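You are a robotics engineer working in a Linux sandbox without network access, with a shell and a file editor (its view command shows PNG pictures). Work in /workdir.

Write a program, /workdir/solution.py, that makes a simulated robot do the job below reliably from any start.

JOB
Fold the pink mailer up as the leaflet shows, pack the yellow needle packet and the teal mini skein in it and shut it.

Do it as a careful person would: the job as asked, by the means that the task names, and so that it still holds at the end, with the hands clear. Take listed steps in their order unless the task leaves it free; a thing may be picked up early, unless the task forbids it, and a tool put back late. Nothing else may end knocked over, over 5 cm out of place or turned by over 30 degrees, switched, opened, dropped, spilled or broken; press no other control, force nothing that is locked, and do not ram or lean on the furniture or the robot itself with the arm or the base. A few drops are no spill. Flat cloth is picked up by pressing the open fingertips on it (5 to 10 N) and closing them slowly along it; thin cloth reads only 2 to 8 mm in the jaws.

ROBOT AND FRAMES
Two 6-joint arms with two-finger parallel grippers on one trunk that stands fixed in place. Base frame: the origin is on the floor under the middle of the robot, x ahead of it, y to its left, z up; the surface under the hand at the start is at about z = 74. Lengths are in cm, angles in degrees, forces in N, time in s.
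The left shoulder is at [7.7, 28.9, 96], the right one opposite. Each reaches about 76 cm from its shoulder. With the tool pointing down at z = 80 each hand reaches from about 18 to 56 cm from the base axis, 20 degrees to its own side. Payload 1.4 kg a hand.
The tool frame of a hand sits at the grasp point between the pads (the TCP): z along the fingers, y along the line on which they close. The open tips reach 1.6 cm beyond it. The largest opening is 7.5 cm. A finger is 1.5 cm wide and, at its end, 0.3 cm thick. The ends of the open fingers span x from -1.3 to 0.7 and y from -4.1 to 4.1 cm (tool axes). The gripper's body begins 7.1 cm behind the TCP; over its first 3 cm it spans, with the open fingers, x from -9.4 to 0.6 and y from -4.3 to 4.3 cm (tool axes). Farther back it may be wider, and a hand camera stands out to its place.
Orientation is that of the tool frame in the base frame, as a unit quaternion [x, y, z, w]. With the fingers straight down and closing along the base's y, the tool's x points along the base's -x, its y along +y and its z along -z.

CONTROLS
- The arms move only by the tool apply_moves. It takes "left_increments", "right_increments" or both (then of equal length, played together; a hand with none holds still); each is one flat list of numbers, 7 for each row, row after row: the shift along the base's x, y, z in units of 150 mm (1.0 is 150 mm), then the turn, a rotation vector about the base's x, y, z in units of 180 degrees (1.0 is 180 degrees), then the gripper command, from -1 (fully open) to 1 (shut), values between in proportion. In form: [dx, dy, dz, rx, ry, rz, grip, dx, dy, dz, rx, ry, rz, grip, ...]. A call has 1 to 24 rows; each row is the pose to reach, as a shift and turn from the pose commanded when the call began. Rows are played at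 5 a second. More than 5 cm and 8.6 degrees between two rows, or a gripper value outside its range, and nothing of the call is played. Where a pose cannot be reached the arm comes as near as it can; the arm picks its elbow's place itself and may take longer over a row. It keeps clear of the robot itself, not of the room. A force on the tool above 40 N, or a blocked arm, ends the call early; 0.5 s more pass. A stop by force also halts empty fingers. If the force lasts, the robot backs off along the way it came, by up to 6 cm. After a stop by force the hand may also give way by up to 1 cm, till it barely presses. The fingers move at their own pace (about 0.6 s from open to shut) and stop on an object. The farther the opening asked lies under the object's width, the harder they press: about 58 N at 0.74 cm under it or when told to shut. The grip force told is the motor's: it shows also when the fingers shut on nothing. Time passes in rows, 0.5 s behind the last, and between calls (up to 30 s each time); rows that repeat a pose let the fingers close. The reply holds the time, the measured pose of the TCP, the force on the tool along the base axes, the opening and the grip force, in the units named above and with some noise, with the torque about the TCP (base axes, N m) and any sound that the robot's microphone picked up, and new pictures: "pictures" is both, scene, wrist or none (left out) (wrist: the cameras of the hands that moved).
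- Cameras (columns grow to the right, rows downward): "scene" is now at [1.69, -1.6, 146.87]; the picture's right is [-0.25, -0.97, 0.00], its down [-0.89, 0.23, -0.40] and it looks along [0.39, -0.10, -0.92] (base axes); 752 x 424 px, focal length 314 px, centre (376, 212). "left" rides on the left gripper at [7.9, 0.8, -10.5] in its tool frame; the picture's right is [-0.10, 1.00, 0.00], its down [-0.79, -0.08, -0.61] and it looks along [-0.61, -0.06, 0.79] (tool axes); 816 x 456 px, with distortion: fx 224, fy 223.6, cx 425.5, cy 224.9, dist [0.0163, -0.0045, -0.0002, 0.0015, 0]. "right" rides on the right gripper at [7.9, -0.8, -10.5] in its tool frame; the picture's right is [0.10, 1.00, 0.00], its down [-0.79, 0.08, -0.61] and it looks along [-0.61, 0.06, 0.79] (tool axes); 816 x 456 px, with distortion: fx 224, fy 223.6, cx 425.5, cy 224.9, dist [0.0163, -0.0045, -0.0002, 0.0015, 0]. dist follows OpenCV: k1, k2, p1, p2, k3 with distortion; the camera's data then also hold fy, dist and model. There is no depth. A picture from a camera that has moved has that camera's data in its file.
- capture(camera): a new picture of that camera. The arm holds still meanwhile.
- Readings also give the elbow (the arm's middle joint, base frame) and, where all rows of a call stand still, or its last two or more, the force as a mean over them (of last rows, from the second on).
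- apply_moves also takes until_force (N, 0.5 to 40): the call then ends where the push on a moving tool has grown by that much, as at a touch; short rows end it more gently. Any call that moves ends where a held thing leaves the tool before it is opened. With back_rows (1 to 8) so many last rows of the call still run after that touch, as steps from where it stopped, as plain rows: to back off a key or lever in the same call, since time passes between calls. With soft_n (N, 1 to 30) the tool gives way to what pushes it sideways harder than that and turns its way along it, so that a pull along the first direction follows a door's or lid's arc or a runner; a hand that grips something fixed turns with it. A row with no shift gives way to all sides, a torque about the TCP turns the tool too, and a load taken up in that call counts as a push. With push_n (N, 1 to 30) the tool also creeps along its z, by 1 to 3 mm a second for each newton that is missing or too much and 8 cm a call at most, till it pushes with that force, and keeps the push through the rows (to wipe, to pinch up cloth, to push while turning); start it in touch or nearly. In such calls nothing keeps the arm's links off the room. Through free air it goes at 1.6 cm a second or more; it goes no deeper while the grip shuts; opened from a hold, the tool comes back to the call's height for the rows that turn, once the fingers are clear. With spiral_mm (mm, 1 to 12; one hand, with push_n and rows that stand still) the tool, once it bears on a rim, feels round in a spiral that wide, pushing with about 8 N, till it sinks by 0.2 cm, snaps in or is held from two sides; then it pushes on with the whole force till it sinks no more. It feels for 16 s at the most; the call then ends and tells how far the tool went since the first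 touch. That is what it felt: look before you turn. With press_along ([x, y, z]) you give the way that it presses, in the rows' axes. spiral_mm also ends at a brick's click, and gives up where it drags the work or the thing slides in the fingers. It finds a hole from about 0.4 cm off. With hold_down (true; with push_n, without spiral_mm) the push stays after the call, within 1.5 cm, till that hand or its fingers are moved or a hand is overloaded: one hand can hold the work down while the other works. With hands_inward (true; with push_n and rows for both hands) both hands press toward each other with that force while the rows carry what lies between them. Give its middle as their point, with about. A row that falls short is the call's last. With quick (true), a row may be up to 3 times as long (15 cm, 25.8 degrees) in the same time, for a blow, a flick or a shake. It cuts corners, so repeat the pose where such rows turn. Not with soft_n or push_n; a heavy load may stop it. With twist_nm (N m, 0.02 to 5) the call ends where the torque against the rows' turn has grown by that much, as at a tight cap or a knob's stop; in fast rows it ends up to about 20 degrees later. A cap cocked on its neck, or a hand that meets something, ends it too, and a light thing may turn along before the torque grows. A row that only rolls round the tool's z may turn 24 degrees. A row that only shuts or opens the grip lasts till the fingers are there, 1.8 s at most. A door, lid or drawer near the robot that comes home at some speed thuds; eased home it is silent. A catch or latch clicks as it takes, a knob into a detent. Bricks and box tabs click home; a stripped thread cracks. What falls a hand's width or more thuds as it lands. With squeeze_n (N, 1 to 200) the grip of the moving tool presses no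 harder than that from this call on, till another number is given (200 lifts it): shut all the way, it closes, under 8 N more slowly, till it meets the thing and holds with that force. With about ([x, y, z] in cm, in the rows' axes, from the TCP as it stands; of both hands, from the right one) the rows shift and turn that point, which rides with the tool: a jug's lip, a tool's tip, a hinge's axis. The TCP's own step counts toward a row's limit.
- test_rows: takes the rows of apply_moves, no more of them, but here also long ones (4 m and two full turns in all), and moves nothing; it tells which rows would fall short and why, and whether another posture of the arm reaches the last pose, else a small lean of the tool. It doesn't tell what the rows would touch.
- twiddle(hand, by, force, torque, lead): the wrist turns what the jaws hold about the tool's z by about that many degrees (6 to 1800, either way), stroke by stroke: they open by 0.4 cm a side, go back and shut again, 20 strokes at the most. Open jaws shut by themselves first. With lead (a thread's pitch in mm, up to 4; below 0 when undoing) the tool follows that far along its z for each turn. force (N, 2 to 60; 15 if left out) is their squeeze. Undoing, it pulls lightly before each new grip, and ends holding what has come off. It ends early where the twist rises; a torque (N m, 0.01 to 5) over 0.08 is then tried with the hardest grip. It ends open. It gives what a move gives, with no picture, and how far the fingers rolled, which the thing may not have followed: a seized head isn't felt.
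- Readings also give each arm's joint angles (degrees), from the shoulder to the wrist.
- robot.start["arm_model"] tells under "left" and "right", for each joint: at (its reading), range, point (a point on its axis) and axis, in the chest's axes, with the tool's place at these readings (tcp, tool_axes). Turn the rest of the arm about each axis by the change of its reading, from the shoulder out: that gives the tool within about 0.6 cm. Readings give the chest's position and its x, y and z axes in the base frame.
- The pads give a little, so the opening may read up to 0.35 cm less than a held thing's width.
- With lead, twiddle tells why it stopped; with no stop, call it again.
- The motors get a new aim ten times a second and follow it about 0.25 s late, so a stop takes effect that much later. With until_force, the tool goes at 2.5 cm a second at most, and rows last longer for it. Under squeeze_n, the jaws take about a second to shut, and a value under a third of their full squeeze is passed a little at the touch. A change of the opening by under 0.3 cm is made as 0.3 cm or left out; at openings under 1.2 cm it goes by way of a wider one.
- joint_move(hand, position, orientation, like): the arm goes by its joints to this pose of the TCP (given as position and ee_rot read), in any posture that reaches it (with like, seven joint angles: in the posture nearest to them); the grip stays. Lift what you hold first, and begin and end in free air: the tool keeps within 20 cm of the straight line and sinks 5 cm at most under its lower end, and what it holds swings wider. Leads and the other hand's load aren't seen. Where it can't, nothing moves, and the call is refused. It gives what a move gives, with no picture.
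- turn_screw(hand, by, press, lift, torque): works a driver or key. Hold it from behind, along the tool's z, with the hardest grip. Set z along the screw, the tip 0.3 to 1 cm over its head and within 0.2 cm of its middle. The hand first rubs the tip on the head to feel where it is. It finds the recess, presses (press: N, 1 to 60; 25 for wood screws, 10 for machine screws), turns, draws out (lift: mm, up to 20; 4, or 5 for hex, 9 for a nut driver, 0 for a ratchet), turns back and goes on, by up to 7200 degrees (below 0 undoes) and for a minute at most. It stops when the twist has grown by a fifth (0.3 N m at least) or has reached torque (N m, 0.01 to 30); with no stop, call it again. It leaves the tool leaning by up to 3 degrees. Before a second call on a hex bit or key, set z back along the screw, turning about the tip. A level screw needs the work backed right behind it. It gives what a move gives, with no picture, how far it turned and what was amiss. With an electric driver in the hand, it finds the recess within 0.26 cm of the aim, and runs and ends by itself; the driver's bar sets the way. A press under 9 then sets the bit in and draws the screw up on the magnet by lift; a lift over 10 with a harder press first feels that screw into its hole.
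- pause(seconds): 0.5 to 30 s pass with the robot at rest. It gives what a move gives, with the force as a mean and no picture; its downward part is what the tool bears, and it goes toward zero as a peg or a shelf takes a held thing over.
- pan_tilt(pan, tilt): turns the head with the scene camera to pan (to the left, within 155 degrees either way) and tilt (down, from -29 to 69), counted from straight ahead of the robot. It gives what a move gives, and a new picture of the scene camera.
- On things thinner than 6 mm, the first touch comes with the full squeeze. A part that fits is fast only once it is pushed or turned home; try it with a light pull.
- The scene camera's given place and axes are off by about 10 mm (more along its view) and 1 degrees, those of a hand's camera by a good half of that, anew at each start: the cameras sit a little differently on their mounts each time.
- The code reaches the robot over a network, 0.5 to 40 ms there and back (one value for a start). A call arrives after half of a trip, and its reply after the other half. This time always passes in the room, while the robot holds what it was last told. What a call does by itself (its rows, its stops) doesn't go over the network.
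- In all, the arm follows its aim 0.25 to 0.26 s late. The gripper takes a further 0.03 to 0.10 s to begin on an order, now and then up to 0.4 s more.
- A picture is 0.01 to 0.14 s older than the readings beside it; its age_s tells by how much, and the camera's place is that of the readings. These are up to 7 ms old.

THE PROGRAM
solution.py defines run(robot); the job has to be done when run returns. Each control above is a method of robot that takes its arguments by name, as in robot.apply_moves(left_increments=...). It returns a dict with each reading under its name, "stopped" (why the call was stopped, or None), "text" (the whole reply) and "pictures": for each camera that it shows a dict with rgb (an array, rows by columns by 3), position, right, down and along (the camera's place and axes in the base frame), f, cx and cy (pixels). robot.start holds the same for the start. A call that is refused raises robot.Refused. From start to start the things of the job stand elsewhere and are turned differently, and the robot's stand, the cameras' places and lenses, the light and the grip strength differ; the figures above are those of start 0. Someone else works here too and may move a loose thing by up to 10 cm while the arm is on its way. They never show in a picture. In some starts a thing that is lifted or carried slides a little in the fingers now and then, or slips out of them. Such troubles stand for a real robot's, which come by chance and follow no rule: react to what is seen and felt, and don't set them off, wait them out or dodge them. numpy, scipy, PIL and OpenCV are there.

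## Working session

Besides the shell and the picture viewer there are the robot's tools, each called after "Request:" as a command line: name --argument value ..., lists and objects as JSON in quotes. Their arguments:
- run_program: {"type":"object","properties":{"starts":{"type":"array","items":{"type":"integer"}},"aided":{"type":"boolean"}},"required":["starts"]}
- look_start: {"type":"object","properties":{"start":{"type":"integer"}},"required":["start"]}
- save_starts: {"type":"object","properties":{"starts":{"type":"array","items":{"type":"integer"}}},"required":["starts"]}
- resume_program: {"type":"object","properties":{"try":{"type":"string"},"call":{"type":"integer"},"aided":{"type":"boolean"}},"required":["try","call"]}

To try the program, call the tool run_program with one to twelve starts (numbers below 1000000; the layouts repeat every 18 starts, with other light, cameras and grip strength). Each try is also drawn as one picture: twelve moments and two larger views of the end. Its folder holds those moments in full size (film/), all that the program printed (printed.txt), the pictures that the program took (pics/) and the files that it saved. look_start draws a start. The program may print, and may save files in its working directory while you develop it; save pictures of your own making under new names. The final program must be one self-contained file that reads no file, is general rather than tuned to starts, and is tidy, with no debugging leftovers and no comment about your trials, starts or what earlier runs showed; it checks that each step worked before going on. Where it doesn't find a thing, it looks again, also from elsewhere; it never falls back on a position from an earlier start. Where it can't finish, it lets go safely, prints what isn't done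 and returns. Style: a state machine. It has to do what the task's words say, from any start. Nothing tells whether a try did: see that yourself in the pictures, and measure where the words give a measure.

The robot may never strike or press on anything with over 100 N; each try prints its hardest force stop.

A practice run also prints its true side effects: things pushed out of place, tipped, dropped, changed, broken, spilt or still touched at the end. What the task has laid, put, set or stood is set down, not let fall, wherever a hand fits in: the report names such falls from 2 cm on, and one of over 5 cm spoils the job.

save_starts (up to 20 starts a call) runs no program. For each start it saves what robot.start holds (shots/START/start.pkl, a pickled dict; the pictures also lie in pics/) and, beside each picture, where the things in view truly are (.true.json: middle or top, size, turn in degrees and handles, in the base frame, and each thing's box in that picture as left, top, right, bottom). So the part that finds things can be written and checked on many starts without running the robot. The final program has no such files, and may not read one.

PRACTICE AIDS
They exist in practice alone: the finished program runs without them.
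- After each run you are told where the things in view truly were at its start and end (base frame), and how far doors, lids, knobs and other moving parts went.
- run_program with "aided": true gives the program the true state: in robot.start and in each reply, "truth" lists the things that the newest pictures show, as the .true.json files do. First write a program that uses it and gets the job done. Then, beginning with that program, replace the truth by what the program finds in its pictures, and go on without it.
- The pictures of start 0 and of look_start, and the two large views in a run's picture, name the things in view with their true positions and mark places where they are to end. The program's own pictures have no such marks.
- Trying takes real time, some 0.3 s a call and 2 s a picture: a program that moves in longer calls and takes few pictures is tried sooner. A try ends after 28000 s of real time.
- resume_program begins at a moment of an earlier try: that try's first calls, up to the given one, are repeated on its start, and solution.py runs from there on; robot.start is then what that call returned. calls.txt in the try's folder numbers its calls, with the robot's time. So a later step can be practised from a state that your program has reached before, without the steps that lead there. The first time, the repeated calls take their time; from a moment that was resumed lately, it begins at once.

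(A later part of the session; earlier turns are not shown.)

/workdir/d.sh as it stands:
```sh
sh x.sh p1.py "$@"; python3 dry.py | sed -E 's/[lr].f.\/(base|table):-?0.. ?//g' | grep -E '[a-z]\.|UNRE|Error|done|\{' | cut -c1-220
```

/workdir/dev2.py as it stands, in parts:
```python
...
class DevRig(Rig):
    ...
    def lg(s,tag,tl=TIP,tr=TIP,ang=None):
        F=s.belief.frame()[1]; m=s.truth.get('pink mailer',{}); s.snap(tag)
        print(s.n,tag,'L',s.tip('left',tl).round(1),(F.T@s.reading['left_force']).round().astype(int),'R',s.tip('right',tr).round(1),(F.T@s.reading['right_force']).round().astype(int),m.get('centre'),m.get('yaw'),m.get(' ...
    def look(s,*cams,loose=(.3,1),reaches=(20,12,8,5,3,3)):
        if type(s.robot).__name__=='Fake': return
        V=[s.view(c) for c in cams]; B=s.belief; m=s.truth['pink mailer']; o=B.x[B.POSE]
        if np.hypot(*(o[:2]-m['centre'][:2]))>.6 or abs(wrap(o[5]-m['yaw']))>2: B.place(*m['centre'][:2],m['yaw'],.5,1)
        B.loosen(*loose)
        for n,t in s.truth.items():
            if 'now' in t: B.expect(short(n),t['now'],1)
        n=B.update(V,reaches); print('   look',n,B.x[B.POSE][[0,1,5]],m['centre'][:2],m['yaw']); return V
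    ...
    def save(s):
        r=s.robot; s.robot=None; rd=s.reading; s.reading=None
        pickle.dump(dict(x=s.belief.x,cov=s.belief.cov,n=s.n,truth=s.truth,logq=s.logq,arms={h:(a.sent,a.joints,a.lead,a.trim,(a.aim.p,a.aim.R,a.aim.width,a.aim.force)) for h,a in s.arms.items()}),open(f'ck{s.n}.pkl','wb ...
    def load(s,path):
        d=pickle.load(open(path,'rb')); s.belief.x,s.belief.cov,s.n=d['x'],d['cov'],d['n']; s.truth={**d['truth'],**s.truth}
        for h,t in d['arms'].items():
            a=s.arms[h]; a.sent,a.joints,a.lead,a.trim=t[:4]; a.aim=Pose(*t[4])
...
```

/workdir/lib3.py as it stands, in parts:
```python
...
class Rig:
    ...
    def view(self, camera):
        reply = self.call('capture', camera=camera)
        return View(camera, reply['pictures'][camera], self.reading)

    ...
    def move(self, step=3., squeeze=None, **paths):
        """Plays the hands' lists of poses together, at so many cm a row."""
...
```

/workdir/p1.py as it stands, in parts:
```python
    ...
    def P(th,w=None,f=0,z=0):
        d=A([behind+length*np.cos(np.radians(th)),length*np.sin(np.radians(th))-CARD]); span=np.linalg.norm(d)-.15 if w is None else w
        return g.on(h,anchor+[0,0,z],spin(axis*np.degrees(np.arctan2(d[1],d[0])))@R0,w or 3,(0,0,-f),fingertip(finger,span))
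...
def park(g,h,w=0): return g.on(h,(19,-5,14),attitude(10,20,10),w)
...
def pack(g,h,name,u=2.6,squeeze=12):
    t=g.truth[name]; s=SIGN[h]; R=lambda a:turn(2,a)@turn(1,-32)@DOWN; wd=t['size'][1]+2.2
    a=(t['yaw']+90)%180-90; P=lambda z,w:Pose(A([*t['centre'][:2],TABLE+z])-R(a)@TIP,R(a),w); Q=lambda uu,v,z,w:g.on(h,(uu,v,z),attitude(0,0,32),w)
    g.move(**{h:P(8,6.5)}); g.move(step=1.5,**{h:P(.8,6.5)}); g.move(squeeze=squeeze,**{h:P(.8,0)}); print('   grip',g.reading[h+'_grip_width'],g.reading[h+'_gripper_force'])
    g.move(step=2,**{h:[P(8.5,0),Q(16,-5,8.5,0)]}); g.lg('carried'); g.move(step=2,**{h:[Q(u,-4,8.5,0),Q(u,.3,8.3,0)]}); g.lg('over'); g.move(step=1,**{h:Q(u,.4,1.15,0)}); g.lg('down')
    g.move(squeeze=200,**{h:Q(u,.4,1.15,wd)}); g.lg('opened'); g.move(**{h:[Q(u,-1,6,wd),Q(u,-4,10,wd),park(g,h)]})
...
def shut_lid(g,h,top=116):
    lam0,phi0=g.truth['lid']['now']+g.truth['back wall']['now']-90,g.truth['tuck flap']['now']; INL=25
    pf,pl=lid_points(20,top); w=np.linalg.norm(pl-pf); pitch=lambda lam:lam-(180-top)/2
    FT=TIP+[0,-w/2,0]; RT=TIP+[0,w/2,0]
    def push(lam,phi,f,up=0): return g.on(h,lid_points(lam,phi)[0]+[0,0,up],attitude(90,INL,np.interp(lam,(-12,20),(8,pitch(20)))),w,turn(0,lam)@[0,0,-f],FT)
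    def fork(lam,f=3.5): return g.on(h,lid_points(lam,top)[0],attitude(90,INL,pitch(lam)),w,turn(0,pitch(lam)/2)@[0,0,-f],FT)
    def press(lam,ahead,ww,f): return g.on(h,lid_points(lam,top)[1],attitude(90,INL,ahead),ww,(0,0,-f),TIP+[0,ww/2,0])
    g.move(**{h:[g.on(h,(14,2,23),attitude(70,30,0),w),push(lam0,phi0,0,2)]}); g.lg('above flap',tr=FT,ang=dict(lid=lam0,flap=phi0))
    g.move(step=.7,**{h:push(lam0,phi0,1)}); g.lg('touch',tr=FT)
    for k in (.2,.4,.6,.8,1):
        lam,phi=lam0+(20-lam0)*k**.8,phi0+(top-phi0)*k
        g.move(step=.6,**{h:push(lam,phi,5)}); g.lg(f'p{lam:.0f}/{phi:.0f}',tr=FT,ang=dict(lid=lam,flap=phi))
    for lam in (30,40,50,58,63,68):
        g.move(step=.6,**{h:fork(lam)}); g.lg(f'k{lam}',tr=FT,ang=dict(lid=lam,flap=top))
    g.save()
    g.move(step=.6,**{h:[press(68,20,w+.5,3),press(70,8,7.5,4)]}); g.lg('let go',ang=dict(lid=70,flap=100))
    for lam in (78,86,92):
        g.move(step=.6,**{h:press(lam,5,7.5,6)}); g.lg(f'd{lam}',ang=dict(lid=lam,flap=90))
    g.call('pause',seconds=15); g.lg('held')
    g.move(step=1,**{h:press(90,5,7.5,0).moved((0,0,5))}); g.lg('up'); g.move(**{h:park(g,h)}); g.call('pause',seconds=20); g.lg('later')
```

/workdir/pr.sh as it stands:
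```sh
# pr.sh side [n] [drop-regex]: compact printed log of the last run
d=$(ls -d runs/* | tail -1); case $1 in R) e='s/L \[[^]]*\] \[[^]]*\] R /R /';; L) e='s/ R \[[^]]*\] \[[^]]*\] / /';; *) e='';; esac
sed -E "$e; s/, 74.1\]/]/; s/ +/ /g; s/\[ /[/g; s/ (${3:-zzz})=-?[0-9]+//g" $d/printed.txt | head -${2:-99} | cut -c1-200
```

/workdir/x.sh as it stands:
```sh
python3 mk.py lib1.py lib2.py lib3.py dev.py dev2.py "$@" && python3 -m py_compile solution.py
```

Request:
resume_program --try "045_start6" --call 307 --aided true

```text
start 6: the program ran to its end; ended at 728 s after 70 calls; force stops 0; side effects: none; picture: runs/046_start6/film.png
truly, at the start (base frame, cm): pink mailer middle [42.3, -0.2, 74.1], turned -72.0 degrees; yellow needle packet middle [32.3, -41.0, 74.8], turned -42.0 degrees; pink mailer inside top [42.7, -0.1, 74.3], turned -72.0 degrees; teal mini skein middle [47.6, 26.1, 75.7], turned -33.0 degrees; pink mailer left front ear middle [30.3, 8.1, 74.1], turned to -0.0 degrees (shut 90.0, open 0.0); pink mailer right front ear middle [37.4, -14.0, 74.1], turned to -0.0 degrees (shut 90.0, open 0.0); pink mailer left outer wall middle [38.5, 11.7, 74.1], turned to -0.0 degrees (shut 90.0, open 0.0); pink mailer left wall top middle [37.4, 15.0, 74.1], turned to 0.0 degrees (shut 90.0, open 0.0); pink mailer left inner wall middle [36.4, 18.3, 74.1], turned to 0.0 degrees (shut 90.0, open 0.0); pink mailer front wall middle [33.8, -3.0, 74.1], turned to 0.0 degrees (shut 90.0, open 0.0); pink mailer right outer wall middle [46.2, -12.1, 74.1], turned to -0.0 degrees (shut 90.0, open 0.0); pink mailer right wall top middle [47.3, -15.4, 74.1], turned to 0.0 degrees (shut 90.0, open 0.0); pink mailer right inner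 wall middle [48.3, -18.7, 74.1], turned to 0.0 degrees (shut 90.0, open 0.0); pink mailer left back ear middle [47.3, 13.6, 74.1], turned to 0.0 degrees (shut 90.0, open 0.0); pink mailer back wall middle [51.0, 2.6, 74.1], turned to -0.0 degrees (shut 90.0, open 0.0); pink mailer right back ear middle [54.4, -8.5, 74.1], turned to 0.0 degrees (shut 90.0, open 0.0)
truly, at the end (base frame, cm): pink mailer middle [46.1, 2.1, 74.1], turned -103.0 degrees; yellow needle packet middle [33.5, -41.7, 74.8], turned -44.0 degrees; pink mailer inside top [46.5, 2.0, 74.3], turned -103.0 degrees; teal mini skein middle [47.2, 4.8, 76.0], turned -14.0 degrees; pink mailer right wall top middle [44.1, -6.7, 80.5], turned to 85.6 degrees (shut 90.0, open 0.0); pink mailer left wall top middle [48.1, 10.9, 80.4], turned to 90.4 degrees (shut 90.0, open 0.0); pink mailer right lid wing middle [47.8, -6.7, 86.3], turned to 90.4 degrees (shut 90.0, open 0.0); pink mailer right outer wall middle [44.0, -7.0, 77.3], turned to 89.6 degrees (shut 90.0, open 0.0); pink mailer left outer wall middle [48.1, 11.3, 77.3], turned to 89.6 degrees (shut 90.0, open 0.0); pink mailer left lid wing middle [51.4, 9.3, 86.3], turned to 90.9 degrees (shut 90.0, open 0.0); pink mailer right inner wall middle [44.2, -6.3, 77.4], turned to 93.8 degrees (shut 90.0, open 0.0); pink mailer left inner wall middle [48.0, 10.6, 77.3], turned to 88.9 degrees (shut 90.0, open 0.0); pink mailer front wall middle [40.3, 3.4, 77.3], turned to 90.0 degrees (shut 90.0, open 0.0); pink mailer tuck flap middle [50.0, 1.3, 93.7], turned to 50.6 degrees (shut 90.0, open 0.0); pink mailer lid middle [51.9, 0.8, 86.2], turned to -1.5 degrees (shut 90.0, open 0.0); pink mailer back wall middle [51.8, 0.8, 77.3], turned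 to 90.3 degrees (shut 90.0, open 0.0)
truly, parts that move: pink mailer left front ear turns from 90 (shut) to 0 (open) degrees: -0 at the start, -0 to -0 on the way, -0 at the end; pink mailer right front ear turns from 90 (shut) to 0 (open) degrees: -0 at the start, -0 to -0 on the way, -0 at the end; pink mailer left outer wall turns from 90 (shut) to 0 (open) degrees: -0 at the start, -0 to 89.6 on the way, 89.6 at the end; pink mailer left wall top turns from 90 (shut) to 0 (open) degrees: 0 at the start, 0 to 90.9 on the way, 90.4 at the end; pink mailer left inner wall turns from 90 (shut) to 0 (open) degrees: 0 at the start, 0 to 88.9 on the way, 88.9 at the end; pink mailer front wall turns from 90 (shut) to 0 (open) degrees: 0 at the start, 0 to 91 on the way, 90 at the end; pink mailer right outer wall turns from 90 (shut) to 0 (open) degrees: -0 at the start, -0 to 89.6 on the way, 89.6 at the end; pink mailer right wall top turns from 90 (shut) to 0 (open) degrees: 0 at the start, 0 to 86.1 on the way, 85.6 at the end
 LT=90 lid=1 RBE=90 RFE=90 RI=94 RW=90 RO=90 RT=86 flap=64
364 k40 L [-19.1  -4.8  13.9] [ 1 -1  1] R [ 0.7 -4.3 10.6] [-1  3  0] [41.4, 0.0, 74.1] -87.0 0 back=91 front=90 LBE=90 LFE=90 LI=89 LW=91 LO=90 LT=90 lid=1 RBE=90 RFE=90 RI=94 RW=90 RO=90 RT=86 flap=64
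365 k50 L [-19.1  -4.8  13.9] [ 1 -1  0] R [ 0.8 -4.9  8.8] [-1  1  0] [41.4, 0.0, 74.1] -87.0 0 back=91 front=90 LBE=90 LFE=90 LI=89 LW=91 LO=90 LT=90 lid=1 RBE=90 RFE=90 RI=94 RW=90 RO=90 RT=86 flap=64
366 k58 L [-19.1  -4.8  13.9] [0 0 0] R [ 0.7 -5.1  7.4] [1 0 0] [41.4, 0.0, 74.1] -87.0 0 back=91 front=90 LBE=90 LFE=90 LI=89 LW=91 LO=90 LT=90 lid=1 RBE=90 RFE=90 RI=94 RW=90 RO=90 RT=86 flap=64
367 k63 L [-19.1  -4.8  13.9] [0 1 0] R [ 0.9 -5.2  6.3] [0 0 2] [41.4, 0.0, 74.1] -87.0 0 back=91 front=90 LBE=90 LFE=90 LI=89 LW=91 LO=90 LT=90 lid=1 RBE=90 RFE=90 RI=94 RW=90 RO=90 RT=86 flap=64
368 k68 L [-19.1  -4.8  13.9] [-1  0  0] R [ 1.  -5.2  5.3] [-1  0  2] [41.4, 0.0, 74.1] -87.0 0 back=91 front=90 LBE=90 LFE=90 LI=89 LW=91 LO=90 LT=90 lid=1 RBE=90 RFE=90 RI=94 RW=90 RO=90 RT=86 flap=64
saved 368
369 let go L [-19.1  -4.8  13.9] [1 0 0] R [0.3 3.  9.2] [ 1 -2  0] [41.6, 0.0, 75.4] -87.0 12 back=91 front=90 LBE=90 LFE=90 LI=89 LW=91 LO=90 LT=90 lid=-1 RBE=90 RFE=90 RI=94 RW=90 RO=90 RT=86 flap=61
370 d78 L [-19.1  -4.8  13.9] [-1 -1  1] R [0.6 2.5 7.8] [ 1 -2  0] [41.6, 0.1, 74.7] -87.0 6 back=91 front=90 LBE=90 LFE=90 LI=89 LW=91 LO=90 LT=90 lid=-1 RBE=90 RFE=90 RI=94 RW=90 RO=90 RT=86 flap=60
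371 d86 L [-19.1  -4.8  13.9] [ 0  0 -1] R [0.6 2.1 6.7] [ 0 -1  1] [42.4, 0.5, 74.2] -92.0 1 back=90 front=90 LBE=90 LFE=90 LI=89 LW=91 LO=90 LT=90 lid=-1 RBE=90 RFE=90 RI=94 RW=90 RO=90 RT=86 flap=60
372 d92 L [-19.1  -4.8  13.9] [-1  0  0] R [0.6 2.1 6. ] [1 0 1] [42.4, 0.5, 74.2] -92.0 0 back=90 front=90 LBE=90 LFE=90 LI=89 LW=91 LO=90 LT=90 lid=-1 RBE=90 RFE=90 RI=94 RW=90 RO=90 RT=86 flap=60
373 held L [-19.1  -4.8  13.9] [-1  0  1] R [0.6 2.1 5.9] [1 0 1] [42.4, 0.5, 74.2] -92.0 0 back=90 front=90 LBE=90 LFE=90 LI=89 LW=91 LO=90 LT=90 lid=-1 RBE=90 RFE=90 RI=94 RW=90 RO=90 RT=86 flap=60
374 up L [-19.1  -4.8  13.9] [0 0 0] R [ 0.   2.6 11.9] [ 0  1 -1] [46.1, 2.1, 74.1] -103.0 0 back=90 front=90 LBE=90 LFE=90 LI=89 LW=91 LO=90 LT=90 lid=-2 RBE=90 RFE=90 RI=94 RW=90 RO=90 RT=86 flap=51
376 later L [-19.1  -4.8  13.9] [-1  0  0] R [19.1 -5.3 14.1] [0 1 0] [46.1, 2.1, 74.1] -103.0 0 back=90 front=90 LBE=90 LFE=90 LI=89 LW=91 LO=90 LT=90 lid=-2 RBE=90 RFE=90 RI=94 RW=90 RO=90 RT=86 flap=51
saved 377
```

```bash
cd /workdir; sh pr.sh R 99 '[LR](BE|FE|I|O|T)|front|back'
```

```text
307 start R [16.8 0.5 13.8] [0 -2 1] [39.7, 0.2] -90.0 0 lid=-10 RW=91 flap=62
 look 357 [39.85 0.22 -89.93] [39.7, 0.2] -90.0
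317 tray gripped R [2.7 -6.2 2.8] [0 -1 1] [39.6, 0.3, 74.2] -90.0 0 lid=-10 RW=91 flap=62
319 beside wing R [2.9 -6.2 2.6] [-1 -1 12] [39.6, 0.3, 74.2] -89.0 0 lid=-10 RW=91 flap=62
320 behind wing R [2.9 -6.2 2.6] [0 -1 13] [39.6, 0.3, 74.2] -89.0 0 lid=-10 RW=91 flap=62
321 w25 5.46 R [2.9 -6.3 2.6] [1 -2 14] [39.5, 0.4, 74.2] -89.0 1 LW=14 lid=-7 RW=91 flap=61
322 w55 5.46 R [2.8 -6.3 2.6] [2 0 14] [39.5, 0.4, 74.3] -89.0 1 LW=47 lid=-7 RW=91 flap=61
323 w85 5.46 R [2.8 -6.3 2.6] [1 0 12] [39.5, 0.4, 74.2] -89.0 1 LW=85 lid=-7 RW=91 flap=61
324 w115 4.15 R [2.8 -6.3 2.6] [1 0 12] [39.6, 0.3, 74.2] -89.0 0 LW=119 lid=-10 RW=91 flap=61
325 w140 2.82 R [2.8 -6.3 2.6] [0 0 12] [39.6, 0.3] -89.0 0 LW=142 lid=-10 RW=91 flap=61
326 w160 1.64 R [2.8 -6.3 2.6] [0 1 13] [39.6, 0.3] -89.0 0 LW=156 lid=-12 RW=91 flap=61
327 held R [2.8 -6.3 2.6] [1 -1 11] [39.6, 0.3] -89.0 0 LW=156 lid=-12 RW=91 flap=61
328 back R [2.8 -6.3 2.6] [2 0 12] [39.6, 0.3] -89.0 0 LW=93 lid=-10 RW=91 flap=61
329 out R [2.8 -6.3 2.6] [0 0 12] [39.6, 0.3] -89.0 0 LW=93 lid=-10 RW=91 flap=61
 look 363 [39.7 0.19 -90.01] [39.6, 0.3] -89.0
saved 336
 grip 3.47 12.9
340 carried R [19.2 -5. 13.9] [1 0 0] [39.6, 0.3] -89.0 0 LW=93 lid=-10 RW=91 flap=61
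341 over R [19.1 -5. 13.9] [0 0 0] [39.6, 0.3] -89.0 0 LW=93 lid=-10 RW=91 flap=61
342 down R [19.1 -5. 13.9] [0 -1 0] [39.6, 0.3] -89.0 0 LW=93 lid=-10 RW=91 flap=61
343 opened R [19.1 -5. 13.9] [0 0 0] [39.6, 0.3] -89.0 0 LW=92 lid=-10 RW=91 flap=61
 grip 2.33 12.1
 STOP 348 stopped in row 6 (right hand): the held thing left the tool; the commanded pose is now the measured one
348 carried R [38.4 -7.3 8.2] [1 0 0] [39.6, 0.3] -89.0 0 LW=91 lid=-10 RW=91 flap=61
349 over R [2.5 0.4 8.5] [1 -1 0] [39.6, 0.3] -89.0 0 LW=91 lid=-10 RW=91 flap=61
350 down R [2.8 0.1 1. ] [1 0 1] [39.6, 0.3] -89.0 0 LW=91 lid=-10 RW=91 flap=61
351 opened R [2.8 0.2 0.9] [0 -1 1] [39.6, 0.3] -89.0 0 LW=91 lid=-10 RW=91 flap=61
 look 388 [39.53 0.36 -89.53] [39.6, 0.3] -89.0
saved 355
356 above flap R [-0.2 4.6 22.5] [0 -2 -1] [39.6, 0.3] -89.0 0 LW=91 lid=-10 RW=91 flap=61
357 touch R [0.1 4.5 20.4] [-1 2 0] [39.6, 0.3] -89.0 0 LW=91 lid=-8 RW=91 flap=68
358 p-2/72 R [0.3 1.8 19.2] [-2 1 0] [39.4, 0.1] -90.0 0 LW=91 lid=-1 RW=91 flap=78
359 p4/83 R [0.5 0.5 17.7] [1 -2 1] [39.3, 0.0] -90.0 0 LW=91 lid=4 RW=91 flap=91
360 p10/94 R [0.6 -0.6 16.5] [-1 1 4] [39.3, 0.0] -90.0 0 LW=91 lid=11 RW=91 flap=100
361 p15/105 R [0.5 -1.2 14.9] [1 -3 1] [39.4, 0.0] -90.0 0 LW=91 lid=11 RW=91 flap=113
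362 p20/116 R [0.4 -0.9 13.9] [0 -3 1] [40.5, 0.0, 74.2] -88.0 0 LW=91 lid=2 RW=90 flap=100
363 k30 R [0.6 -3.1 12.3] [-1 2 -1] [41.4, 0.0] -87.0 0 LW=91 lid=1 RW=90 flap=64
364 k40 R [0.7 -4.3 10.6] [-1 3 0] [41.4, 0.0] -87.0 0 LW=91 lid=1 RW=90 flap=64
365 k50 R [0.8 -4.9 8.8] [-1 1 0] [41.4, 0.0] -87.0 0 LW=91 lid=1 RW=90 flap=64
366 k58 R [0.7 -5.1 7.4] [1 0 0] [41.4, 0.0] -87.0 0 LW=91 lid=1 RW=90 flap=64
367 k63 R [0.9 -5.2 6.3] [0 0 2] [41.4, 0.0] -87.0 0 LW=91 lid=1 RW=90 flap=64
368 k68 R [1. -5.2 5.3] [-1 0 2] [41.4, 0.0] -87.0 0 LW=91 lid=1 RW=90 flap=64
saved 368
369 let go R [0.3 3. 9.2] [1 -2 0] [41.6, 0.0, 75.4] -87.0 12 LW=91 lid=-1 RW=90 flap=61
370 d78 R [0.6 2.5 7.8] [1 -2 0] [41.6, 0.1, 74.7] -87.0 6 LW=91 lid=-1 RW=90 flap=60
371 d86 R [0.6 2.1 6.7] [0 -1 1] [42.4, 0.5, 74.2] -92.0 1 LW=91 lid=-1 RW=90 flap=60
372 d92 R [0.6 2.1 6. ] [1 0 1] [42.4, 0.5, 74.2] -92.0 0 LW=91 lid=-1 RW=90 flap=60
373 held R [0.6 2.1 5.9] [1 0 1] [42.4, 0.5, 74.2] -92.0 0 LW=91 lid=-1 RW=90 flap=60
374 up R [0. 2.6 11.9] [0 1 -1] [46.1, 2.1] -103.0 0 LW=91 lid=-2 RW=90 flap=51
376 later R [19.1 -5.3 14.1] [0 1 0] [46.1, 2.1] -103.0 0 LW=91 lid=-2 RW=90 flap=51
saved 377
```

```bash
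cd /workdir
sed -i 's/FT=TIP+\[0,-w\/2,0\]; RT=TIP+\[0,w\/2,0\]/FT=TIP+[0,w\/2,0]/; s/ww,(0,0,-f),TIP+\[0,ww\/2,0\])/ww,(0,0,-f),TIP+[0,-ww\/2,0])/' p1.py
cat > e33.py <<'EOF'
TRAY=dict(front=89,back=89,RBE=90,RFE=90,LBE=90,LFE=90,RO=90,RT=90,RI=90,LO=90,LT=90,LI=90)
def run(robot):
    g=DevRig(robot); g.load('/workdir/runs/046_start6/ck355.pkl'); g.lg('start',ang=dict(TRAY,RW=91,LW=91,flap=62,lid=-10))
    pack(g,'right','yellow needle packet',squeeze=18); g.view('scene'); g.look('left','right'); g.save()
    shut_lid(g,'right'); g.view('scene'); g.save()
EOF
sh d.sh e33.py
```

```text
2 over r.f+/flap:0.4 r.f-/flap:0.4 r.body/flap:0.2
6 touch r.f+/flap:-0.3
7 p-2/72 r.f+/flap:-0.3
8 p4/83 r.f+/flap:-0.2 r.f-/lid:0.1 r.f-/flap:0.1
9 p10/94 r.f+/flap:-0.1 r.f-/lid:-0.1 r.f-/flap:0.3
10 p15/105 r.f+/flap:-0.1 r.f-/lid:-0.2
11 p20/116 r.f+/flap:-0.1 r.f-/lid:-0.2
12 k30 r.f+/flap:-0.1 r.f-/lid:-0.2
13 k40 r.f+/flap:-0.1 r.f-/lid:-0.2
14 k50 r.f+/flap:-0.0 r.f-/lid:-0.2
15 k58 r.f+/flap:-0.0 r.f-/lid:-0.2
16 k63 r.f+/flap:-0.0 r.f-/lid:-0.1
17 k68 r.f+/front:0.4 r.f+/flap:-0.0 r.f-/lid:-0.1
18 let go r.f-/lid:-0.2
19 d78 r.f-/lid:-0.2
20 d86 r.f-/lid:-0.2
21 d92 r.f-/lid:-0.2
22 held r.f-/lid:-0.2
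dry done {}
```

Request:
resume_program --try "046_start6" --call 355 --aided true

```text
start 6: the program ran to its end; ended at 744 s after 33 calls; force stops 0; side effects: kit needles was dropped, not set down; yellow needle packet was let fall 6 cm into its place; picture: runs/047_start6/film.png
truly, at the start (base frame, cm): pink mailer middle [42.3, -0.2, 74.1], turned -72.0 degrees; yellow needle packet middle [32.3, -41.0, 74.8], turned -42.0 degrees; pink mailer inside top [42.7, -0.1, 74.3], turned -72.0 degrees; teal mini skein middle [47.6, 26.1, 75.7], turned -33.0 degrees; pink mailer left front ear middle [30.3, 8.1, 74.1], turned to -0.0 degrees (shut 90.0, open 0.0); pink mailer right front ear middle [37.4, -14.0, 74.1], turned to -0.0 degrees (shut 90.0, open 0.0); pink mailer left outer wall middle [38.5, 11.7, 74.1], turned to -0.0 degrees (shut 90.0, open 0.0); pink mailer left wall top middle [37.4, 15.0, 74.1], turned to 0.0 degrees (shut 90.0, open 0.0); pink mailer left inner wall middle [36.4, 18.3, 74.1], turned to 0.0 degrees (shut 90.0, open 0.0); pink mailer front wall middle [33.8, -3.0, 74.1], turned to 0.0 degrees (shut 90.0, open 0.0); pink mailer right outer wall middle [46.2, -12.1, 74.1], turned to -0.0 degrees (shut 90.0, open 0.0); pink mailer right wall top middle [47.3, -15.4, 74.1], turned to 0.0 degrees (shut 90.0, open 0.0); pink mailer right inner wall middle [48.3, -18.7, 74.1], turned to 0.0 degrees (shut 90.0, open 0.0); pink mailer left back ear middle [47.3, 13.6, 74.1], turned to 0.0 degrees (shut 90.0, open 0.0); pink mailer back wall middle [51.0, 2.6, 74.1], turned to -0.0 degrees (shut 90.0, open 0.0); pink mailer right back ear middle [54.4, -8.5, 74.1], turned to 0.0 degrees (shut 90.0, open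 0.0)
truly, at the end (base frame, cm): pink mailer middle [39.6, 0.3, 74.1], turned -89.0 degrees; yellow needle packet middle [37.9, 14.0, 74.8], turned 30.0 degrees; pink mailer inside top [40.0, 0.3, 74.3], turned -89.0 degrees; teal mini skein middle [40.3, 3.0, 76.0], turned -1.0 degrees; pink mailer left wall top middle [39.5, 9.3, 80.4], turned to 90.5 degrees (shut 90.0, open 0.0); pink mailer left lid wing middle [44.3, 8.5, 86.6], turned to 90.8 degrees (shut 90.0, open 0.0); pink mailer left outer wall middle [39.5, 9.6, 77.3], turned to 89.6 degrees (shut 90.0, open 0.0); pink mailer left inner wall middle [39.5, 8.9, 77.3], turned to 88.9 degrees (shut 90.0, open 0.0); pink mailer tuck flap middle [45.6, 0.3, 93.5], turned to 60.7 degrees (shut 90.0, open 0.0); pink mailer front wall middle [33.7, 0.2, 77.3], turned to 90.0 degrees (shut 90.0, open 0.0); pink mailer lid middle [46.7, 0.4, 86.1], turned to -10.2 degrees (shut 90.0, open 0.0); pink mailer back wall middle [45.6, 0.3, 77.3], turned to 89.2 degrees (shut 90.0, open 0.0); pink mailer right lid wing middle [44.5, -7.8, 86.6], turned to 90.6 degrees (shut 90.0, open 0.0); pink mailer right wall top middle [39.7, -8.7, 80.5], turned to 85.6 degrees (shut 90.0, open 0.0); pink mailer right inner wall middle [39.7, -8.4, 77.4], turned to 93.7 degrees (shut 90.0, open 0.0); pink mailer right outer wall middle [39.7, -9.1, 77.3], turned to 89.6 degrees (shut 90.0, open 0.0)
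truly, parts that move: pink mailer left front ear turns from 90 (shut) to 0 (open) degrees: -0 at the start, -0 to -0 on the way, -0 at the end; pink mailer right front ear turns from 90 (shut) to 0 (open) degrees: -0 at the start, -0 to 89.5 on the way, 89.5 at the end; pink mailer left outer wall turns from 90 (shut) to 0 (open) degrees: -0 at the start, -0 to 89.6 on the way, 89.6 at the end; pink mailer left wall top turns from 90 (shut) to 0 (open) degrees: 0 at the start, 0 to 90.8 on the way, 90.5 at the end; pink mailer left inner wall turns from 90 (shut) to 0 (open) degrees: 0 at the start, 0 to 88.9 on the way, 88.9 at the end; pink mailer front wall turns from 90 (shut) to 0 (open) degrees: 0 at the start, 0 to 91 on the way, 90 at the end; pink mailer right outer wall turns from 90 (shut) to 0 (open) degrees: -0 at the start, -0 to 89.6 on the way, 89.6 at the end; pink mailer right wall top turns from 90 (shut) to 0 (open) degrees: 0 at the start, 0 to 85.9 on the way, 85.6 at the end
 flap=61
375 k40 L [-19.1  -4.8  13.9] [0 0 1] R [ 14.2 -16.4  18. ] [ 1  2 -1] [39.6, 0.3, 74.1] -89.0 0 back=89 front=90 LBE=90 LFE=90 LI=89 LW=91 LO=90 LT=90 lid=-10 RBE=90 RFE=90 RI=94 RW=91 RO=90 RT=86 flap=61
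376 k50 L [-19.1  -4.8  13.9] [-1  1  0] R [ 14.3 -17.7  16.3] [0 1 0] [39.6, 0.3, 74.1] -89.0 0 back=89 front=90 LBE=90 LFE=90 LI=89 LW=91 LO=90 LT=90 lid=-10 RBE=90 RFE=90 RI=94 RW=91 RO=90 RT=86 flap=61
377 k58 L [-19.1  -4.8  13.9] [1 0 0] R [ 14.4 -18.3  14.7] [0 1 1] [39.6, 0.3, 74.1] -89.0 0 back=89 front=90 LBE=90 LFE=90 LI=89 LW=91 LO=90 LT=90 lid=-10 RBE=90 RFE=90 RI=94 RW=91 RO=90 RT=86 flap=61
378 k63 L [-19.1  -4.8  13.9] [-1  0 -1] R [ 14.5 -18.8  13.2] [1 1 1] [39.6, 0.3, 74.1] -89.0 0 back=89 front=90 LBE=90 LFE=90 LI=89 LW=91 LO=90 LT=90 lid=-10 RBE=90 RFE=90 RI=94 RW=91 RO=90 RT=86 flap=61
379 k68 L [-19.1  -4.8  13.9] [ 1  0 -1] R [ 14.6 -19.   12.2] [1 1 1] [39.6, 0.3, 74.1] -89.0 0 back=89 front=90 LBE=90 LFE=90 LI=89 LW=91 LO=90 LT=90 lid=-10 RBE=90 RFE=90 RI=94 RW=91 RO=90 RT=86 flap=61
saved 379
380 let go L [-19.1  -4.8  13.9] [0 0 0] R [ 15.5 -18.3  12.9] [-1  0  0] [39.6, 0.3, 74.1] -89.0 0 back=89 front=90 LBE=90 LFE=90 LI=89 LW=91 LO=90 LT=90 lid=-10 RBE=90 RFE=90 RI=94 RW=91 RO=90 RT=86 flap=61
381 d78 L [-19.1  -4.8  13.9] [0 1 1] R [ 15.9 -19.1  12.1] [ 0 -2 -2] [39.6, 0.3, 74.1] -89.0 0 back=89 front=90 LBE=90 LFE=90 LI=89 LW=91 LO=90 LT=90 lid=-10 RBE=90 RFE=90 RI=94 RW=91 RO=90 RT=86 flap=61
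382 d86 L [-19.1  -4.8  13.9] [1 0 0] R [ 15.8 -19.3  11.3] [0 0 1] [39.6, 0.3, 74.1] -89.0 0 back=89 front=90 LBE=90 LFE=90 LI=89 LW=91 LO=90 LT=90 lid=-10 RBE=90 RFE=90 RI=94 RW=91 RO=90 RT=86 flap=61
383 d92 L [-19.1  -4.8  13.9] [ 0 -1  0] R [ 15.9 -19.2  10.4] [0 0 1] [39.6, 0.3, 74.1] -89.0 0 back=89 front=90 LBE=90 LFE=90 LI=89 LW=91 LO=90 LT=90 lid=-10 RBE=90 RFE=90 RI=94 RW=91 RO=90 RT=86 flap=61
384 held L [-19.1  -4.8  13.9] [ 0  1 -1] R [ 15.9 -19.2  10.4] [ 1 -1  1] [39.6, 0.3, 74.1] -89.0 0 back=89 front=90 LBE=90 LFE=90 LI=89 LW=91 LO=90 LT=90 lid=-10 RBE=90 RFE=90 RI=94 RW=91 RO=90 RT=86 flap=61
385 up L [-19.1  -4.8  13.9] [-1  0 -1] R [ 15.  -18.   16.6] [0 0 0] [39.6, 0.3, 74.1] -89.0 0 back=89 front=90 LBE=90 LFE=90 LI=89 LW=91 LO=90 LT=90 lid=-10 RBE=90 RFE=90 RI=94 RW=91 RO=90 RT=86 flap=61
387 later L [-19.1  -4.8  13.9] [1 0 0] R [ 33.9 -17.   19.3] [0 1 0] [39.6, 0.3, 74.1] -89.0 0 back=89 front=90 LBE=90 LFE=90 LI=89 LW=91 LO=90 LT=90 lid=-10 RBE=90 RFE=90 RI=94 RW=91 RO=90 RT=86 flap=61
saved 388
```

```bash
cd /workdir; sh pr.sh R 99 '[LR](BE|FE|I|O|T)|front|back'
```

```text
355 start R [3. -7.3 21.3] [-1 1 0] [39.6, 0.3] -89.0 0 LW=91 lid=-10 RW=91 flap=61
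 SAYS 356 right hand out of reach, approached as far as the arm can: row 7 (row 7: the arm would meet the other arm; short by 1.3 cm and 1.0 degrees)
 grip 0.0 41.9
359 carried R [13.8 -8.1 18.9] [-2 0 0] [39.6, 0.3] -89.0 0 LW=91 lid=-10 RW=91 flap=61
360 over R [0.6 -3. 18.5] [1 -1 0] [39.6, 0.3] -89.0 0 LW=91 lid=-10 RW=91 flap=61
361 down R [0.8 -3.3 10.9] [0 0 0] [39.6, 0.3] -89.0 0 LW=91 lid=-10 RW=91 flap=61
362 opened R [0.7 -3.2 10.9] [1 -1 0] [39.6, 0.3] -89.0 0 LW=91 lid=-10 RW=91 flap=61
 look 401 [39.49 0.32 -89.54] [39.6, 0.3] -89.0
saved 366
 SAYS 367 right hand out of reach, approached as far as the arm can: row 4 (row 4: joint 4 at its end (1 is at the shoulder); short by 0.8 cm and 3.0 degrees)
367 above flap R [14.3 -7.5 29.2] [0 -2 -1] [39.6, 0.3] -89.0 0 LW=91 lid=-10 RW=91 flap=61
368 touch R [14.2 -7.8 27.4] [0 1 1] [39.6, 0.3] -89.0 0 LW=91 lid=-10 RW=91 flap=61
369 p-2/72 R [14.5 -10.6 25.7] [1 2 0] [39.6, 0.3] -89.0 0 LW=91 lid=-10 RW=91 flap=61
370 p4/83 R [14.3 -11.5 24.6] [0 0 1] [39.6, 0.3] -89.0 0 LW=91 lid=-10 RW=91 flap=61
371 p10/94 R [14.3 -12.1 23. ] [0 0 1] [39.6, 0.3] -89.0 0 LW=91 lid=-10 RW=91 flap=61
372 p15/105 R [14.5 -12.7 21.5] [0 0 1] [39.6, 0.3] -89.0 0 LW=91 lid=-10 RW=91 flap=61
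373 p20/116 R [14.3 -12.5 20.2] [1 -1 0] [39.6, 0.3] -89.0 0 LW=91 lid=-10 RW=91 flap=61
374 k30 R [14.2 -14.8 19.5] [0 2 0] [39.6, 0.3] -89.0 0 LW=91 lid=-10 RW=91 flap=61
375 k40 R [14.2 -16.4 18. ] [1 2 -1] [39.6, 0.3] -89.0 0 LW=91 lid=-10 RW=91 flap=61
376 k50 R [14.3 -17.7 16.3] [0 1 0] [39.6, 0.3] -89.0 0 LW=91 lid=-10 RW=91 flap=61
377 k58 R [14.4 -18.3 14.7] [0 1 1] [39.6, 0.3] -89.0 0 LW=91 lid=-10 RW=91 flap=61
378 k63 R [14.5 -18.8 13.2] [1 1 1] [39.6, 0.3] -89.0 0 LW=91 lid=-10 RW=91 flap=61
379 k68 R [14.6 -19. 12.2] [1 1 1] [39.6, 0.3] -89.0 0 LW=91 lid=-10 RW=91 flap=61
saved 379
380 let go R [15.5 -18.3 12.9] [-1 0 0] [39.6, 0.3] -89.0 0 LW=91 lid=-10 RW=91 flap=61
381 d78 R [15.9 -19.1 12.1] [0 -2 -2] [39.6, 0.3] -89.0 0 LW=91 lid=-10 RW=91 flap=61
382 d86 R [15.8 -19.3 11.3] [0 0 1] [39.6, 0.3] -89.0 0 LW=91 lid=-10 RW=91 flap=61
383 d92 R [15.9 -19.2 10.4] [0 0 1] [39.6, 0.3] -89.0 0 LW=91 lid=-10 RW=91 flap=61
384 held R [15.9 -19.2 10.4] [1 -1 1] [39.6, 0.3] -89.0 0 LW=91 lid=-10 RW=91 flap=61
385 up R [15. -18. 16.6] [0 0 0] [39.6, 0.3] -89.0 0 LW=91 lid=-10 RW=91 flap=61
387 later R [33.9 -17. 19.3] [0 1 0] [39.6, 0.3] -89.0 0 LW=91 lid=-10 RW=91 flap=61
saved 388
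```

```bash
cd /workdir
python3 - <<'EOF'
s=open('p1.py').read()
s=s.replace("g.move(step=2,**{h:[P(8.5,0),Q(16,-5,8.5,0)]}); g.lg('carried');","ok=g.move(step=2,**{h:[P(2.5,0),Q(19,-5,2.5,0),Q(17,-5,8.5,0)]}); g.lg('carried')\n    if not ok: g.move(**{h:park(g,h,6.5)}); g.view('scene'); return pack(g,h,name,u,squeeze)\n   ")
open('p1.py','w').write(s)
EOF
cat > e33.py <<'EOF'
TRAY=dict(front=89,back=89,RBE=90,RFE=90,LBE=90,LFE=90,RO=90,RT=90,RI=90,LO=90,LT=90,LI=90)
def run(robot):
    g=DevRig(robot); g.load('/workdir/runs/046_start6/ck336.pkl'); g.lg('start',ang=dict(TRAY,RW=91,LW=91,flap=62,lid=-10))
    pack(g,'left','teal mini skein',squeeze=18); pack(g,'right','yellow needle packet',squeeze=18); g.view('scene'); g.look('left','right'); g.save()
    shut_lid(g,'right'); g.view('scene'); g.save()
EOF
sh d.sh e33.py | head -5
```

```text
2 over l.f+/flap:0.4 l.f-/flap:0.4 l.body/flap:0.2
4 opened l.f+/LW:0.3 
6 over r.f+/flap:0.4 r.f-/flap:0.4 r.body/flap:0.2
10 touch r.f+/flap:-0.3
11 p-2/72 r.f+/flap:-0.3
```

Request:
resume_program --try "046_start6" --call 336 --aided true

```text
start 6: the program ran to its end; ended at 726 s after 41 calls; force stops 0; side effects: none; picture: runs/048_start6/film.png
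truly, at the start (base frame, cm): pink mailer middle [42.3, -0.2, 74.1], turned -72.0 degrees; yellow needle packet middle [32.3, -41.0, 74.8], turned -42.0 degrees; pink mailer inside top [42.7, -0.1, 74.3], turned -72.0 degrees; teal mini skein middle [47.6, 26.1, 75.7], turned -33.0 degrees; pink mailer left front ear middle [30.3, 8.1, 74.1], turned to -0.0 degrees (shut 90.0, open 0.0); pink mailer right front ear middle [37.4, -14.0, 74.1], turned to -0.0 degrees (shut 90.0, open 0.0); pink mailer left outer wall middle [38.5, 11.7, 74.1], turned to -0.0 degrees (shut 90.0, open 0.0); pink mailer left wall top middle [37.4, 15.0, 74.1], turned to 0.0 degrees (shut 90.0, open 0.0); pink mailer left inner wall middle [36.4, 18.3, 74.1], turned to 0.0 degrees (shut 90.0, open 0.0); pink mailer front wall middle [33.8, -3.0, 74.1], turned to 0.0 degrees (shut 90.0, open 0.0); pink mailer right outer wall middle [46.2, -12.1, 74.1], turned to -0.0 degrees (shut 90.0, open 0.0); pink mailer right wall top middle [47.3, -15.4, 74.1], turned to 0.0 degrees (shut 90.0, open 0.0); pink mailer right inner wall middle [48.3, -18.7, 74.1], turned to 0.0 degrees (shut 90.0, open 0.0); pink mailer left back ear middle [47.3, 13.6, 74.1], turned to 0.0 degrees (shut 90.0, open 0.0); pink mailer back wall middle [51.0, 2.6, 74.1], turned to -0.0 degrees (shut 90.0, open 0.0); pink mailer right back ear middle [54.4, -8.5, 74.1], turned to 0.0 degrees (shut 90.0, open 0.0)
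truly, at the end (base frame, cm): pink mailer middle [19.6, 1.3, 80.0], turned -99.0 degrees; yellow needle packet middle [20.1, -2.0, 78.5], turned -4.0 degrees; pink mailer inside top [19.8, 1.3, 79.7], turned -99.0 degrees; teal mini skein middle [21.9, 3.5, 78.7], turned -178.0 degrees; pink mailer left wall top middle [27.3, 9.2, 80.1], turned to 90.2 degrees (shut 90.0, open 0.0); pink mailer right lid wing middle [29.0, -8.5, 78.5], turned to 90.5 degrees (shut 90.0, open 0.0); pink mailer left lid wing middle [31.7, 7.6, 78.5], turned to 90.8 degrees (shut 90.0, open 0.0); pink mailer left outer wall middle [24.3, 10.0, 80.1], turned to 89.6 degrees (shut 90.0, open 0.0); pink mailer right wall top middle [24.4, -8.6, 80.1], turned to 85.3 degrees (shut 90.0, open 0.0); pink mailer left inner wall middle [24.2, 9.3, 80.1], turned to 89.1 degrees (shut 90.0, open 0.0); pink mailer right outer wall middle [21.2, -8.4, 80.1], turned to 89.6 degrees (shut 90.0, open 0.0); pink mailer right inner wall middle [21.4, -7.7, 80.1], turned to 94.0 degrees (shut 90.0, open 0.0); pink mailer tuck flap middle [36.6, -1.5, 81.2], turned to 64.6 degrees (shut 90.0, open 0.0); pink mailer front wall middle [22.6, 0.8, 85.9], turned to 90.7 degrees (shut 90.0, open 0.0); pink mailer lid middle [31.2, -0.6, 76.3], turned to 21.9 degrees (shut 90.0, open 0.0); pink mailer back wall middle [22.8, 0.8, 74.1], turned to 89.4 degrees (shut 90.0, open 0.0)
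truly, parts that move: pink mailer left front ear turns from 90 (shut) to 0 (open) degrees: -0 at the start, -0 to -0 on the way, -0 at the end; pink mailer right front ear turns from 90 (shut) to 0 (open) degrees: -0 at the start, -0 to -0 on the way, -0 at the end; pink mailer left outer wall turns from 90 (shut) to 0 (open) degrees: -0 at the start, -0 to 89.6 on the way, 89.6 at the end; pink mailer left wall top turns from 90 (shut) to 0 (open) degrees: 0 at the start, 0 to 90.8 on the way, 90.2 at the end; pink mailer left inner wall turns from 90 (shut) to 0 (open) degrees: 0 at the start, 0 to 89.1 on the way, 89.1 at the end; pink mailer front wall turns from 90 (shut) to 0 (open) degrees: 0 at the start, 0 to 91.2 on the way, 90.7 at the end; pink mailer right outer wall turns from 90 (shut) to 0 (open) degrees: -0 at the start, -0 to 89.6 on the way, 89.6 at the end; pink mailer right wall top turns from 90 (shut) to 0 (open) degrees: 0 at the start, 0 to 85.9 on the way, 85.3 at the end
=94 RW=90 RO=90 RT=86 flap=72
364 k40 L [-19.   -4.9  14. ] [ 0 -1  0] R [ 0.6 -3.9 10.6] [0 2 1] [26.8, 0.8, 75.8] -94.0 16 back=90 front=90 LBE=90 LFE=90 LI=89 LW=91 LO=90 LT=90 lid=-14 RBE=90 RFE=90 RI=94 RW=90 RO=90 RT=86 flap=96
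365 k50 L [-19.   -4.9  14. ] [ 1 -1  0] R [ 0.3 -3.7  9.6] [1 1 7] [26.8, 0.6, 76.8] -91.0 27 back=90 front=90 LBE=90 LFE=90 LI=89 LW=91 LO=90 LT=90 lid=5 RBE=90 RFE=90 RI=94 RW=90 RO=90 RT=86 flap=107
366 k58 L [-19.   -4.9  14. ] [ 1 -1  1] R [ 0.1 -3.3  8.6] [0 3 7] [27.5, 0.6, 78.0] -91.0 42 back=90 front=90 LBE=90 LFE=90 LI=89 LW=91 LO=90 LT=90 lid=31 RBE=90 RFE=90 RI=94 RW=90 RO=90 RT=86 flap=110
367 k63 L [-19.   -4.9  14. ] [ 0 -1  0] R [ 0.1 -3.4  7.7] [2 2 8] [28.2, 0.6, 78.7] -91.0 52 back=89 front=90 LBE=90 LFE=90 LI=89 LW=91 LO=90 LT=90 lid=50 RBE=90 RFE=90 RI=94 RW=90 RO=90 RT=86 flap=107
368 k68 L [-19.   -4.9  14. ] [ 0 -1 -1] R [-0.  -3.1  7.4] [ 5 -3 22] [27.9, 0.7, 78.5] -90.0 48 back=84 front=91 LBE=90 LFE=90 LI=89 LW=91 LO=90 LT=90 lid=54 RBE=90 RFE=90 RI=94 RW=90 RO=90 RT=85 flap=111
saved 368
369 let go L [-19.   -4.9  14. ] [1 0 0] R [ 0.5 -4.8  8. ] [1 0 3] [25.6, 0.1, 78.8] -88.0 54 back=89 front=91 LBE=90 LFE=90 LI=89 LW=91 LO=90 LT=90 lid=36 RBE=90 RFE=90 RI=94 RW=90 RO=90 RT=85 flap=100
370 d78 L [-19.   -4.9  14. ] [ 1 -1  0] R [ 0.9 -5.5  6.9] [0 0 1] [20.5, 1.2, 79.6] -96.0 71 back=89 front=91 LBE=90 LFE=90 LI=89 LW=91 LO=90 LT=90 lid=26 RBE=90 RFE=90 RI=94 RW=90 RO=90 RT=85 flap=75
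371 d86 L [-19.   -4.9  14. ] [ 0  0 -1] R [ 1.2 -6.1  5.8] [ 0 -1  1] [19.8, 1.4, 80.0] -100.0 89 back=89 front=91 LBE=90 LFE=90 LI=89 LW=91 LO=90 LT=90 lid=23 RBE=90 RFE=90 RI=94 RW=90 RO=90 RT=85 flap=66
372 d92 L [-19.   -4.9  14. ] [ 1 -1 -1] R [ 1.1 -6.1  5. ] [0 0 0] [19.6, 1.3, 80.0] -99.0 89 back=89 front=91 LBE=90 LFE=90 LI=89 LW=91 LO=90 LT=90 lid=22 RBE=90 RFE=90 RI=94 RW=90 RO=90 RT=85 flap=66
373 held L [-19.   -4.9  14. ] [0 0 1] R [ 1.1 -6.1  4.9] [0 0 1] [19.6, 1.3, 80.0] -99.0 89 back=89 front=91 LBE=90 LFE=90 LI=89 LW=91 LO=90 LT=90 lid=22 RBE=90 RFE=90 RI=94 RW=90 RO=90 RT=85 flap=66
374 up L [-19.   -4.9  14. ] [0 1 0] R [ 0.  -5.  11.1] [ 1  0 -1] [19.6, 1.3, 80.0] -99.0 89 back=89 front=91 LBE=90 LFE=90 LI=89 LW=91 LO=90 LT=90 lid=22 RBE=90 RFE=90 RI=94 RW=90 RO=90 RT=85 flap=65
376 later L [-19.   -4.9  14. ] [ 0 -1  0] R [19.1 -5.3 13.8] [-1 -1  0] [19.6, 1.3, 80.0] -99.0 89 back=89 front=91 LBE=90 LFE=90 LI=89 LW=91 LO=90 LT=90 lid=22 RBE=90 RFE=90 RI=94 RW=90 RO=90 RT=85 flap=65
saved 377
```

```bash
cd /workdir; sh pr.sh R 99 '[LR](BE|FE|I|O|T)|front|back'
```

```text
336 start R [19.1 -4.9 13.8] [0 -2 -1] [39.6, 0.3] -89.0 0 LW=93 lid=-10 RW=91 flap=61
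 grip 3.47 15.1
340 carried R [19.2 -5. 13.9] [0 0 1] [39.6, 0.3] -89.0 0 LW=93 lid=-10 RW=91 flap=61
341 over R [19.2 -5. 13.9] [0 0 0] [39.6, 0.3] -89.0 0 LW=93 lid=-10 RW=91 flap=61
342 down R [19.2 -5. 13.9] [1 0 0] [39.6, 0.3] -89.0 0 LW=93 lid=-10 RW=91 flap=61
343 opened R [19.2 -5. 13.9] [0 0 -1] [39.6, 0.3] -89.0 0 LW=91 lid=-10 RW=91 flap=61
 grip 2.33 14.5
348 carried R [16.8 -4.5 8.4] [1 0 -1] [39.6, 0.3] -89.0 0 LW=91 lid=-10 RW=91 flap=61
349 over R [2.7 0.3 8.2] [2 -1 0] [39.6, 0.3] -89.0 0 LW=91 lid=-10 RW=91 flap=61
350 down R [3. -0. 0.8] [1 0 2] [39.7, 0.3] -89.0 0 LW=91 lid=-10 RW=91 flap=61
351 opened R [2.9 0.2 0.7] [0 0 1] [39.7, 0.3] -89.0 0 LW=91 lid=-10 RW=91 flap=61
 look 379 [39.61 0.42 -89.53] [39.7, 0.3] -89.0
saved 355
356 above flap R [-0.1 4.5 22.3] [2 -2 -2] [39.7, 0.3] -89.0 0 LW=91 lid=-10 RW=91 flap=61
357 touch R [0.3 4.3 20.2] [-2 2 2] [39.7, 0.3, 74.4] -89.0 3 LW=91 lid=-10 RW=91 flap=81
358 p-2/72 R [0.3 1.7 18.9] [-2 2 2] [39.7, 0.3] -89.0 0 LW=91 lid=-5 RW=91 flap=88
359 p4/83 R [0.3 1.3 18.1] [1 2 10] [39.7, 0.3] -89.0 0 LW=91 lid=-4 RW=91 flap=94
360 p10/94 R [0.1 2.9 17.2] [6 2 20] [39.7, 0.3] -89.0 0 LW=91 lid=-14 RW=91 flap=108
361 p15/105 R [-0.3 2.1 14.9] [-1 2 2] [32.4, 0.7, 76.2] -89.0 21 LW=91 lid=-22 RW=90 flap=128
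362 p20/116 R [0.3 -0.3 13.3] [1 -3 0] [27.1, 0.8, 76.7] -92.0 26 LW=91 lid=-15 RW=90 flap=64
363 k30 R [0.7 -3. 12.2] [-1 2 1] [26.8, 0.8, 76.0] -92.0 18 LW=91 lid=-15 RW=90 flap=72
364 k40 R [0.6 -3.9 10.6] [0 2 1] [26.8, 0.8, 75.8] -94.0 16 LW=91 lid=-14 RW=90 flap=96
365 k50 R [0.3 -3.7 9.6] [1 1 7] [26.8, 0.6, 76.8] -91.0 27 LW=91 lid=5 RW=90 flap=107
366 k58 R [0.1 -3.3 8.6] [0 3 7] [27.5, 0.6, 78.0] -91.0 42 LW=91 lid=31 RW=90 flap=110
367 k63 R [0.1 -3.4 7.7] [2 2 8] [28.2, 0.6, 78.7] -91.0 52 LW=91 lid=50 RW=90 flap=107
368 k68 R [-0. -3.1 7.4] [5 -3 22] [27.9, 0.7, 78.5] -90.0 48 LW=91 lid=54 RW=90 flap=111
saved 368
369 let go R [0.5 -4.8 8. ] [1 0 3] [25.6, 0.1, 78.8] -88.0 54 LW=91 lid=36 RW=90 flap=100
370 d78 R [0.9 -5.5 6.9] [0 0 1] [20.5, 1.2, 79.6] -96.0 71 LW=91 lid=26 RW=90 flap=75
371 d86 R [1.2 -6.1 5.8] [0 -1 1] [19.8, 1.4, 80.0] -100.0 89 LW=91 lid=23 RW=90 flap=66
372 d92 R [1.1 -6.1 5. ] [0 0 0] [19.6, 1.3, 80.0] -99.0 89 LW=91 lid=22 RW=90 flap=66
373 held R [1.1 -6.1 4.9] [0 0 1] [19.6, 1.3, 80.0] -99.0 89 LW=91 lid=22 RW=90 flap=66
374 up R [0. -5. 11.1] [1 0 -1] [19.6, 1.3, 80.0] -99.0 89 LW=91 lid=22 RW=90 flap=65
376 later R [19.1 -5.3 13.8] [-1 -1 0] [19.6, 1.3, 80.0] -99.0 89 LW=91 lid=22 RW=90 flap=65
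saved 377
```

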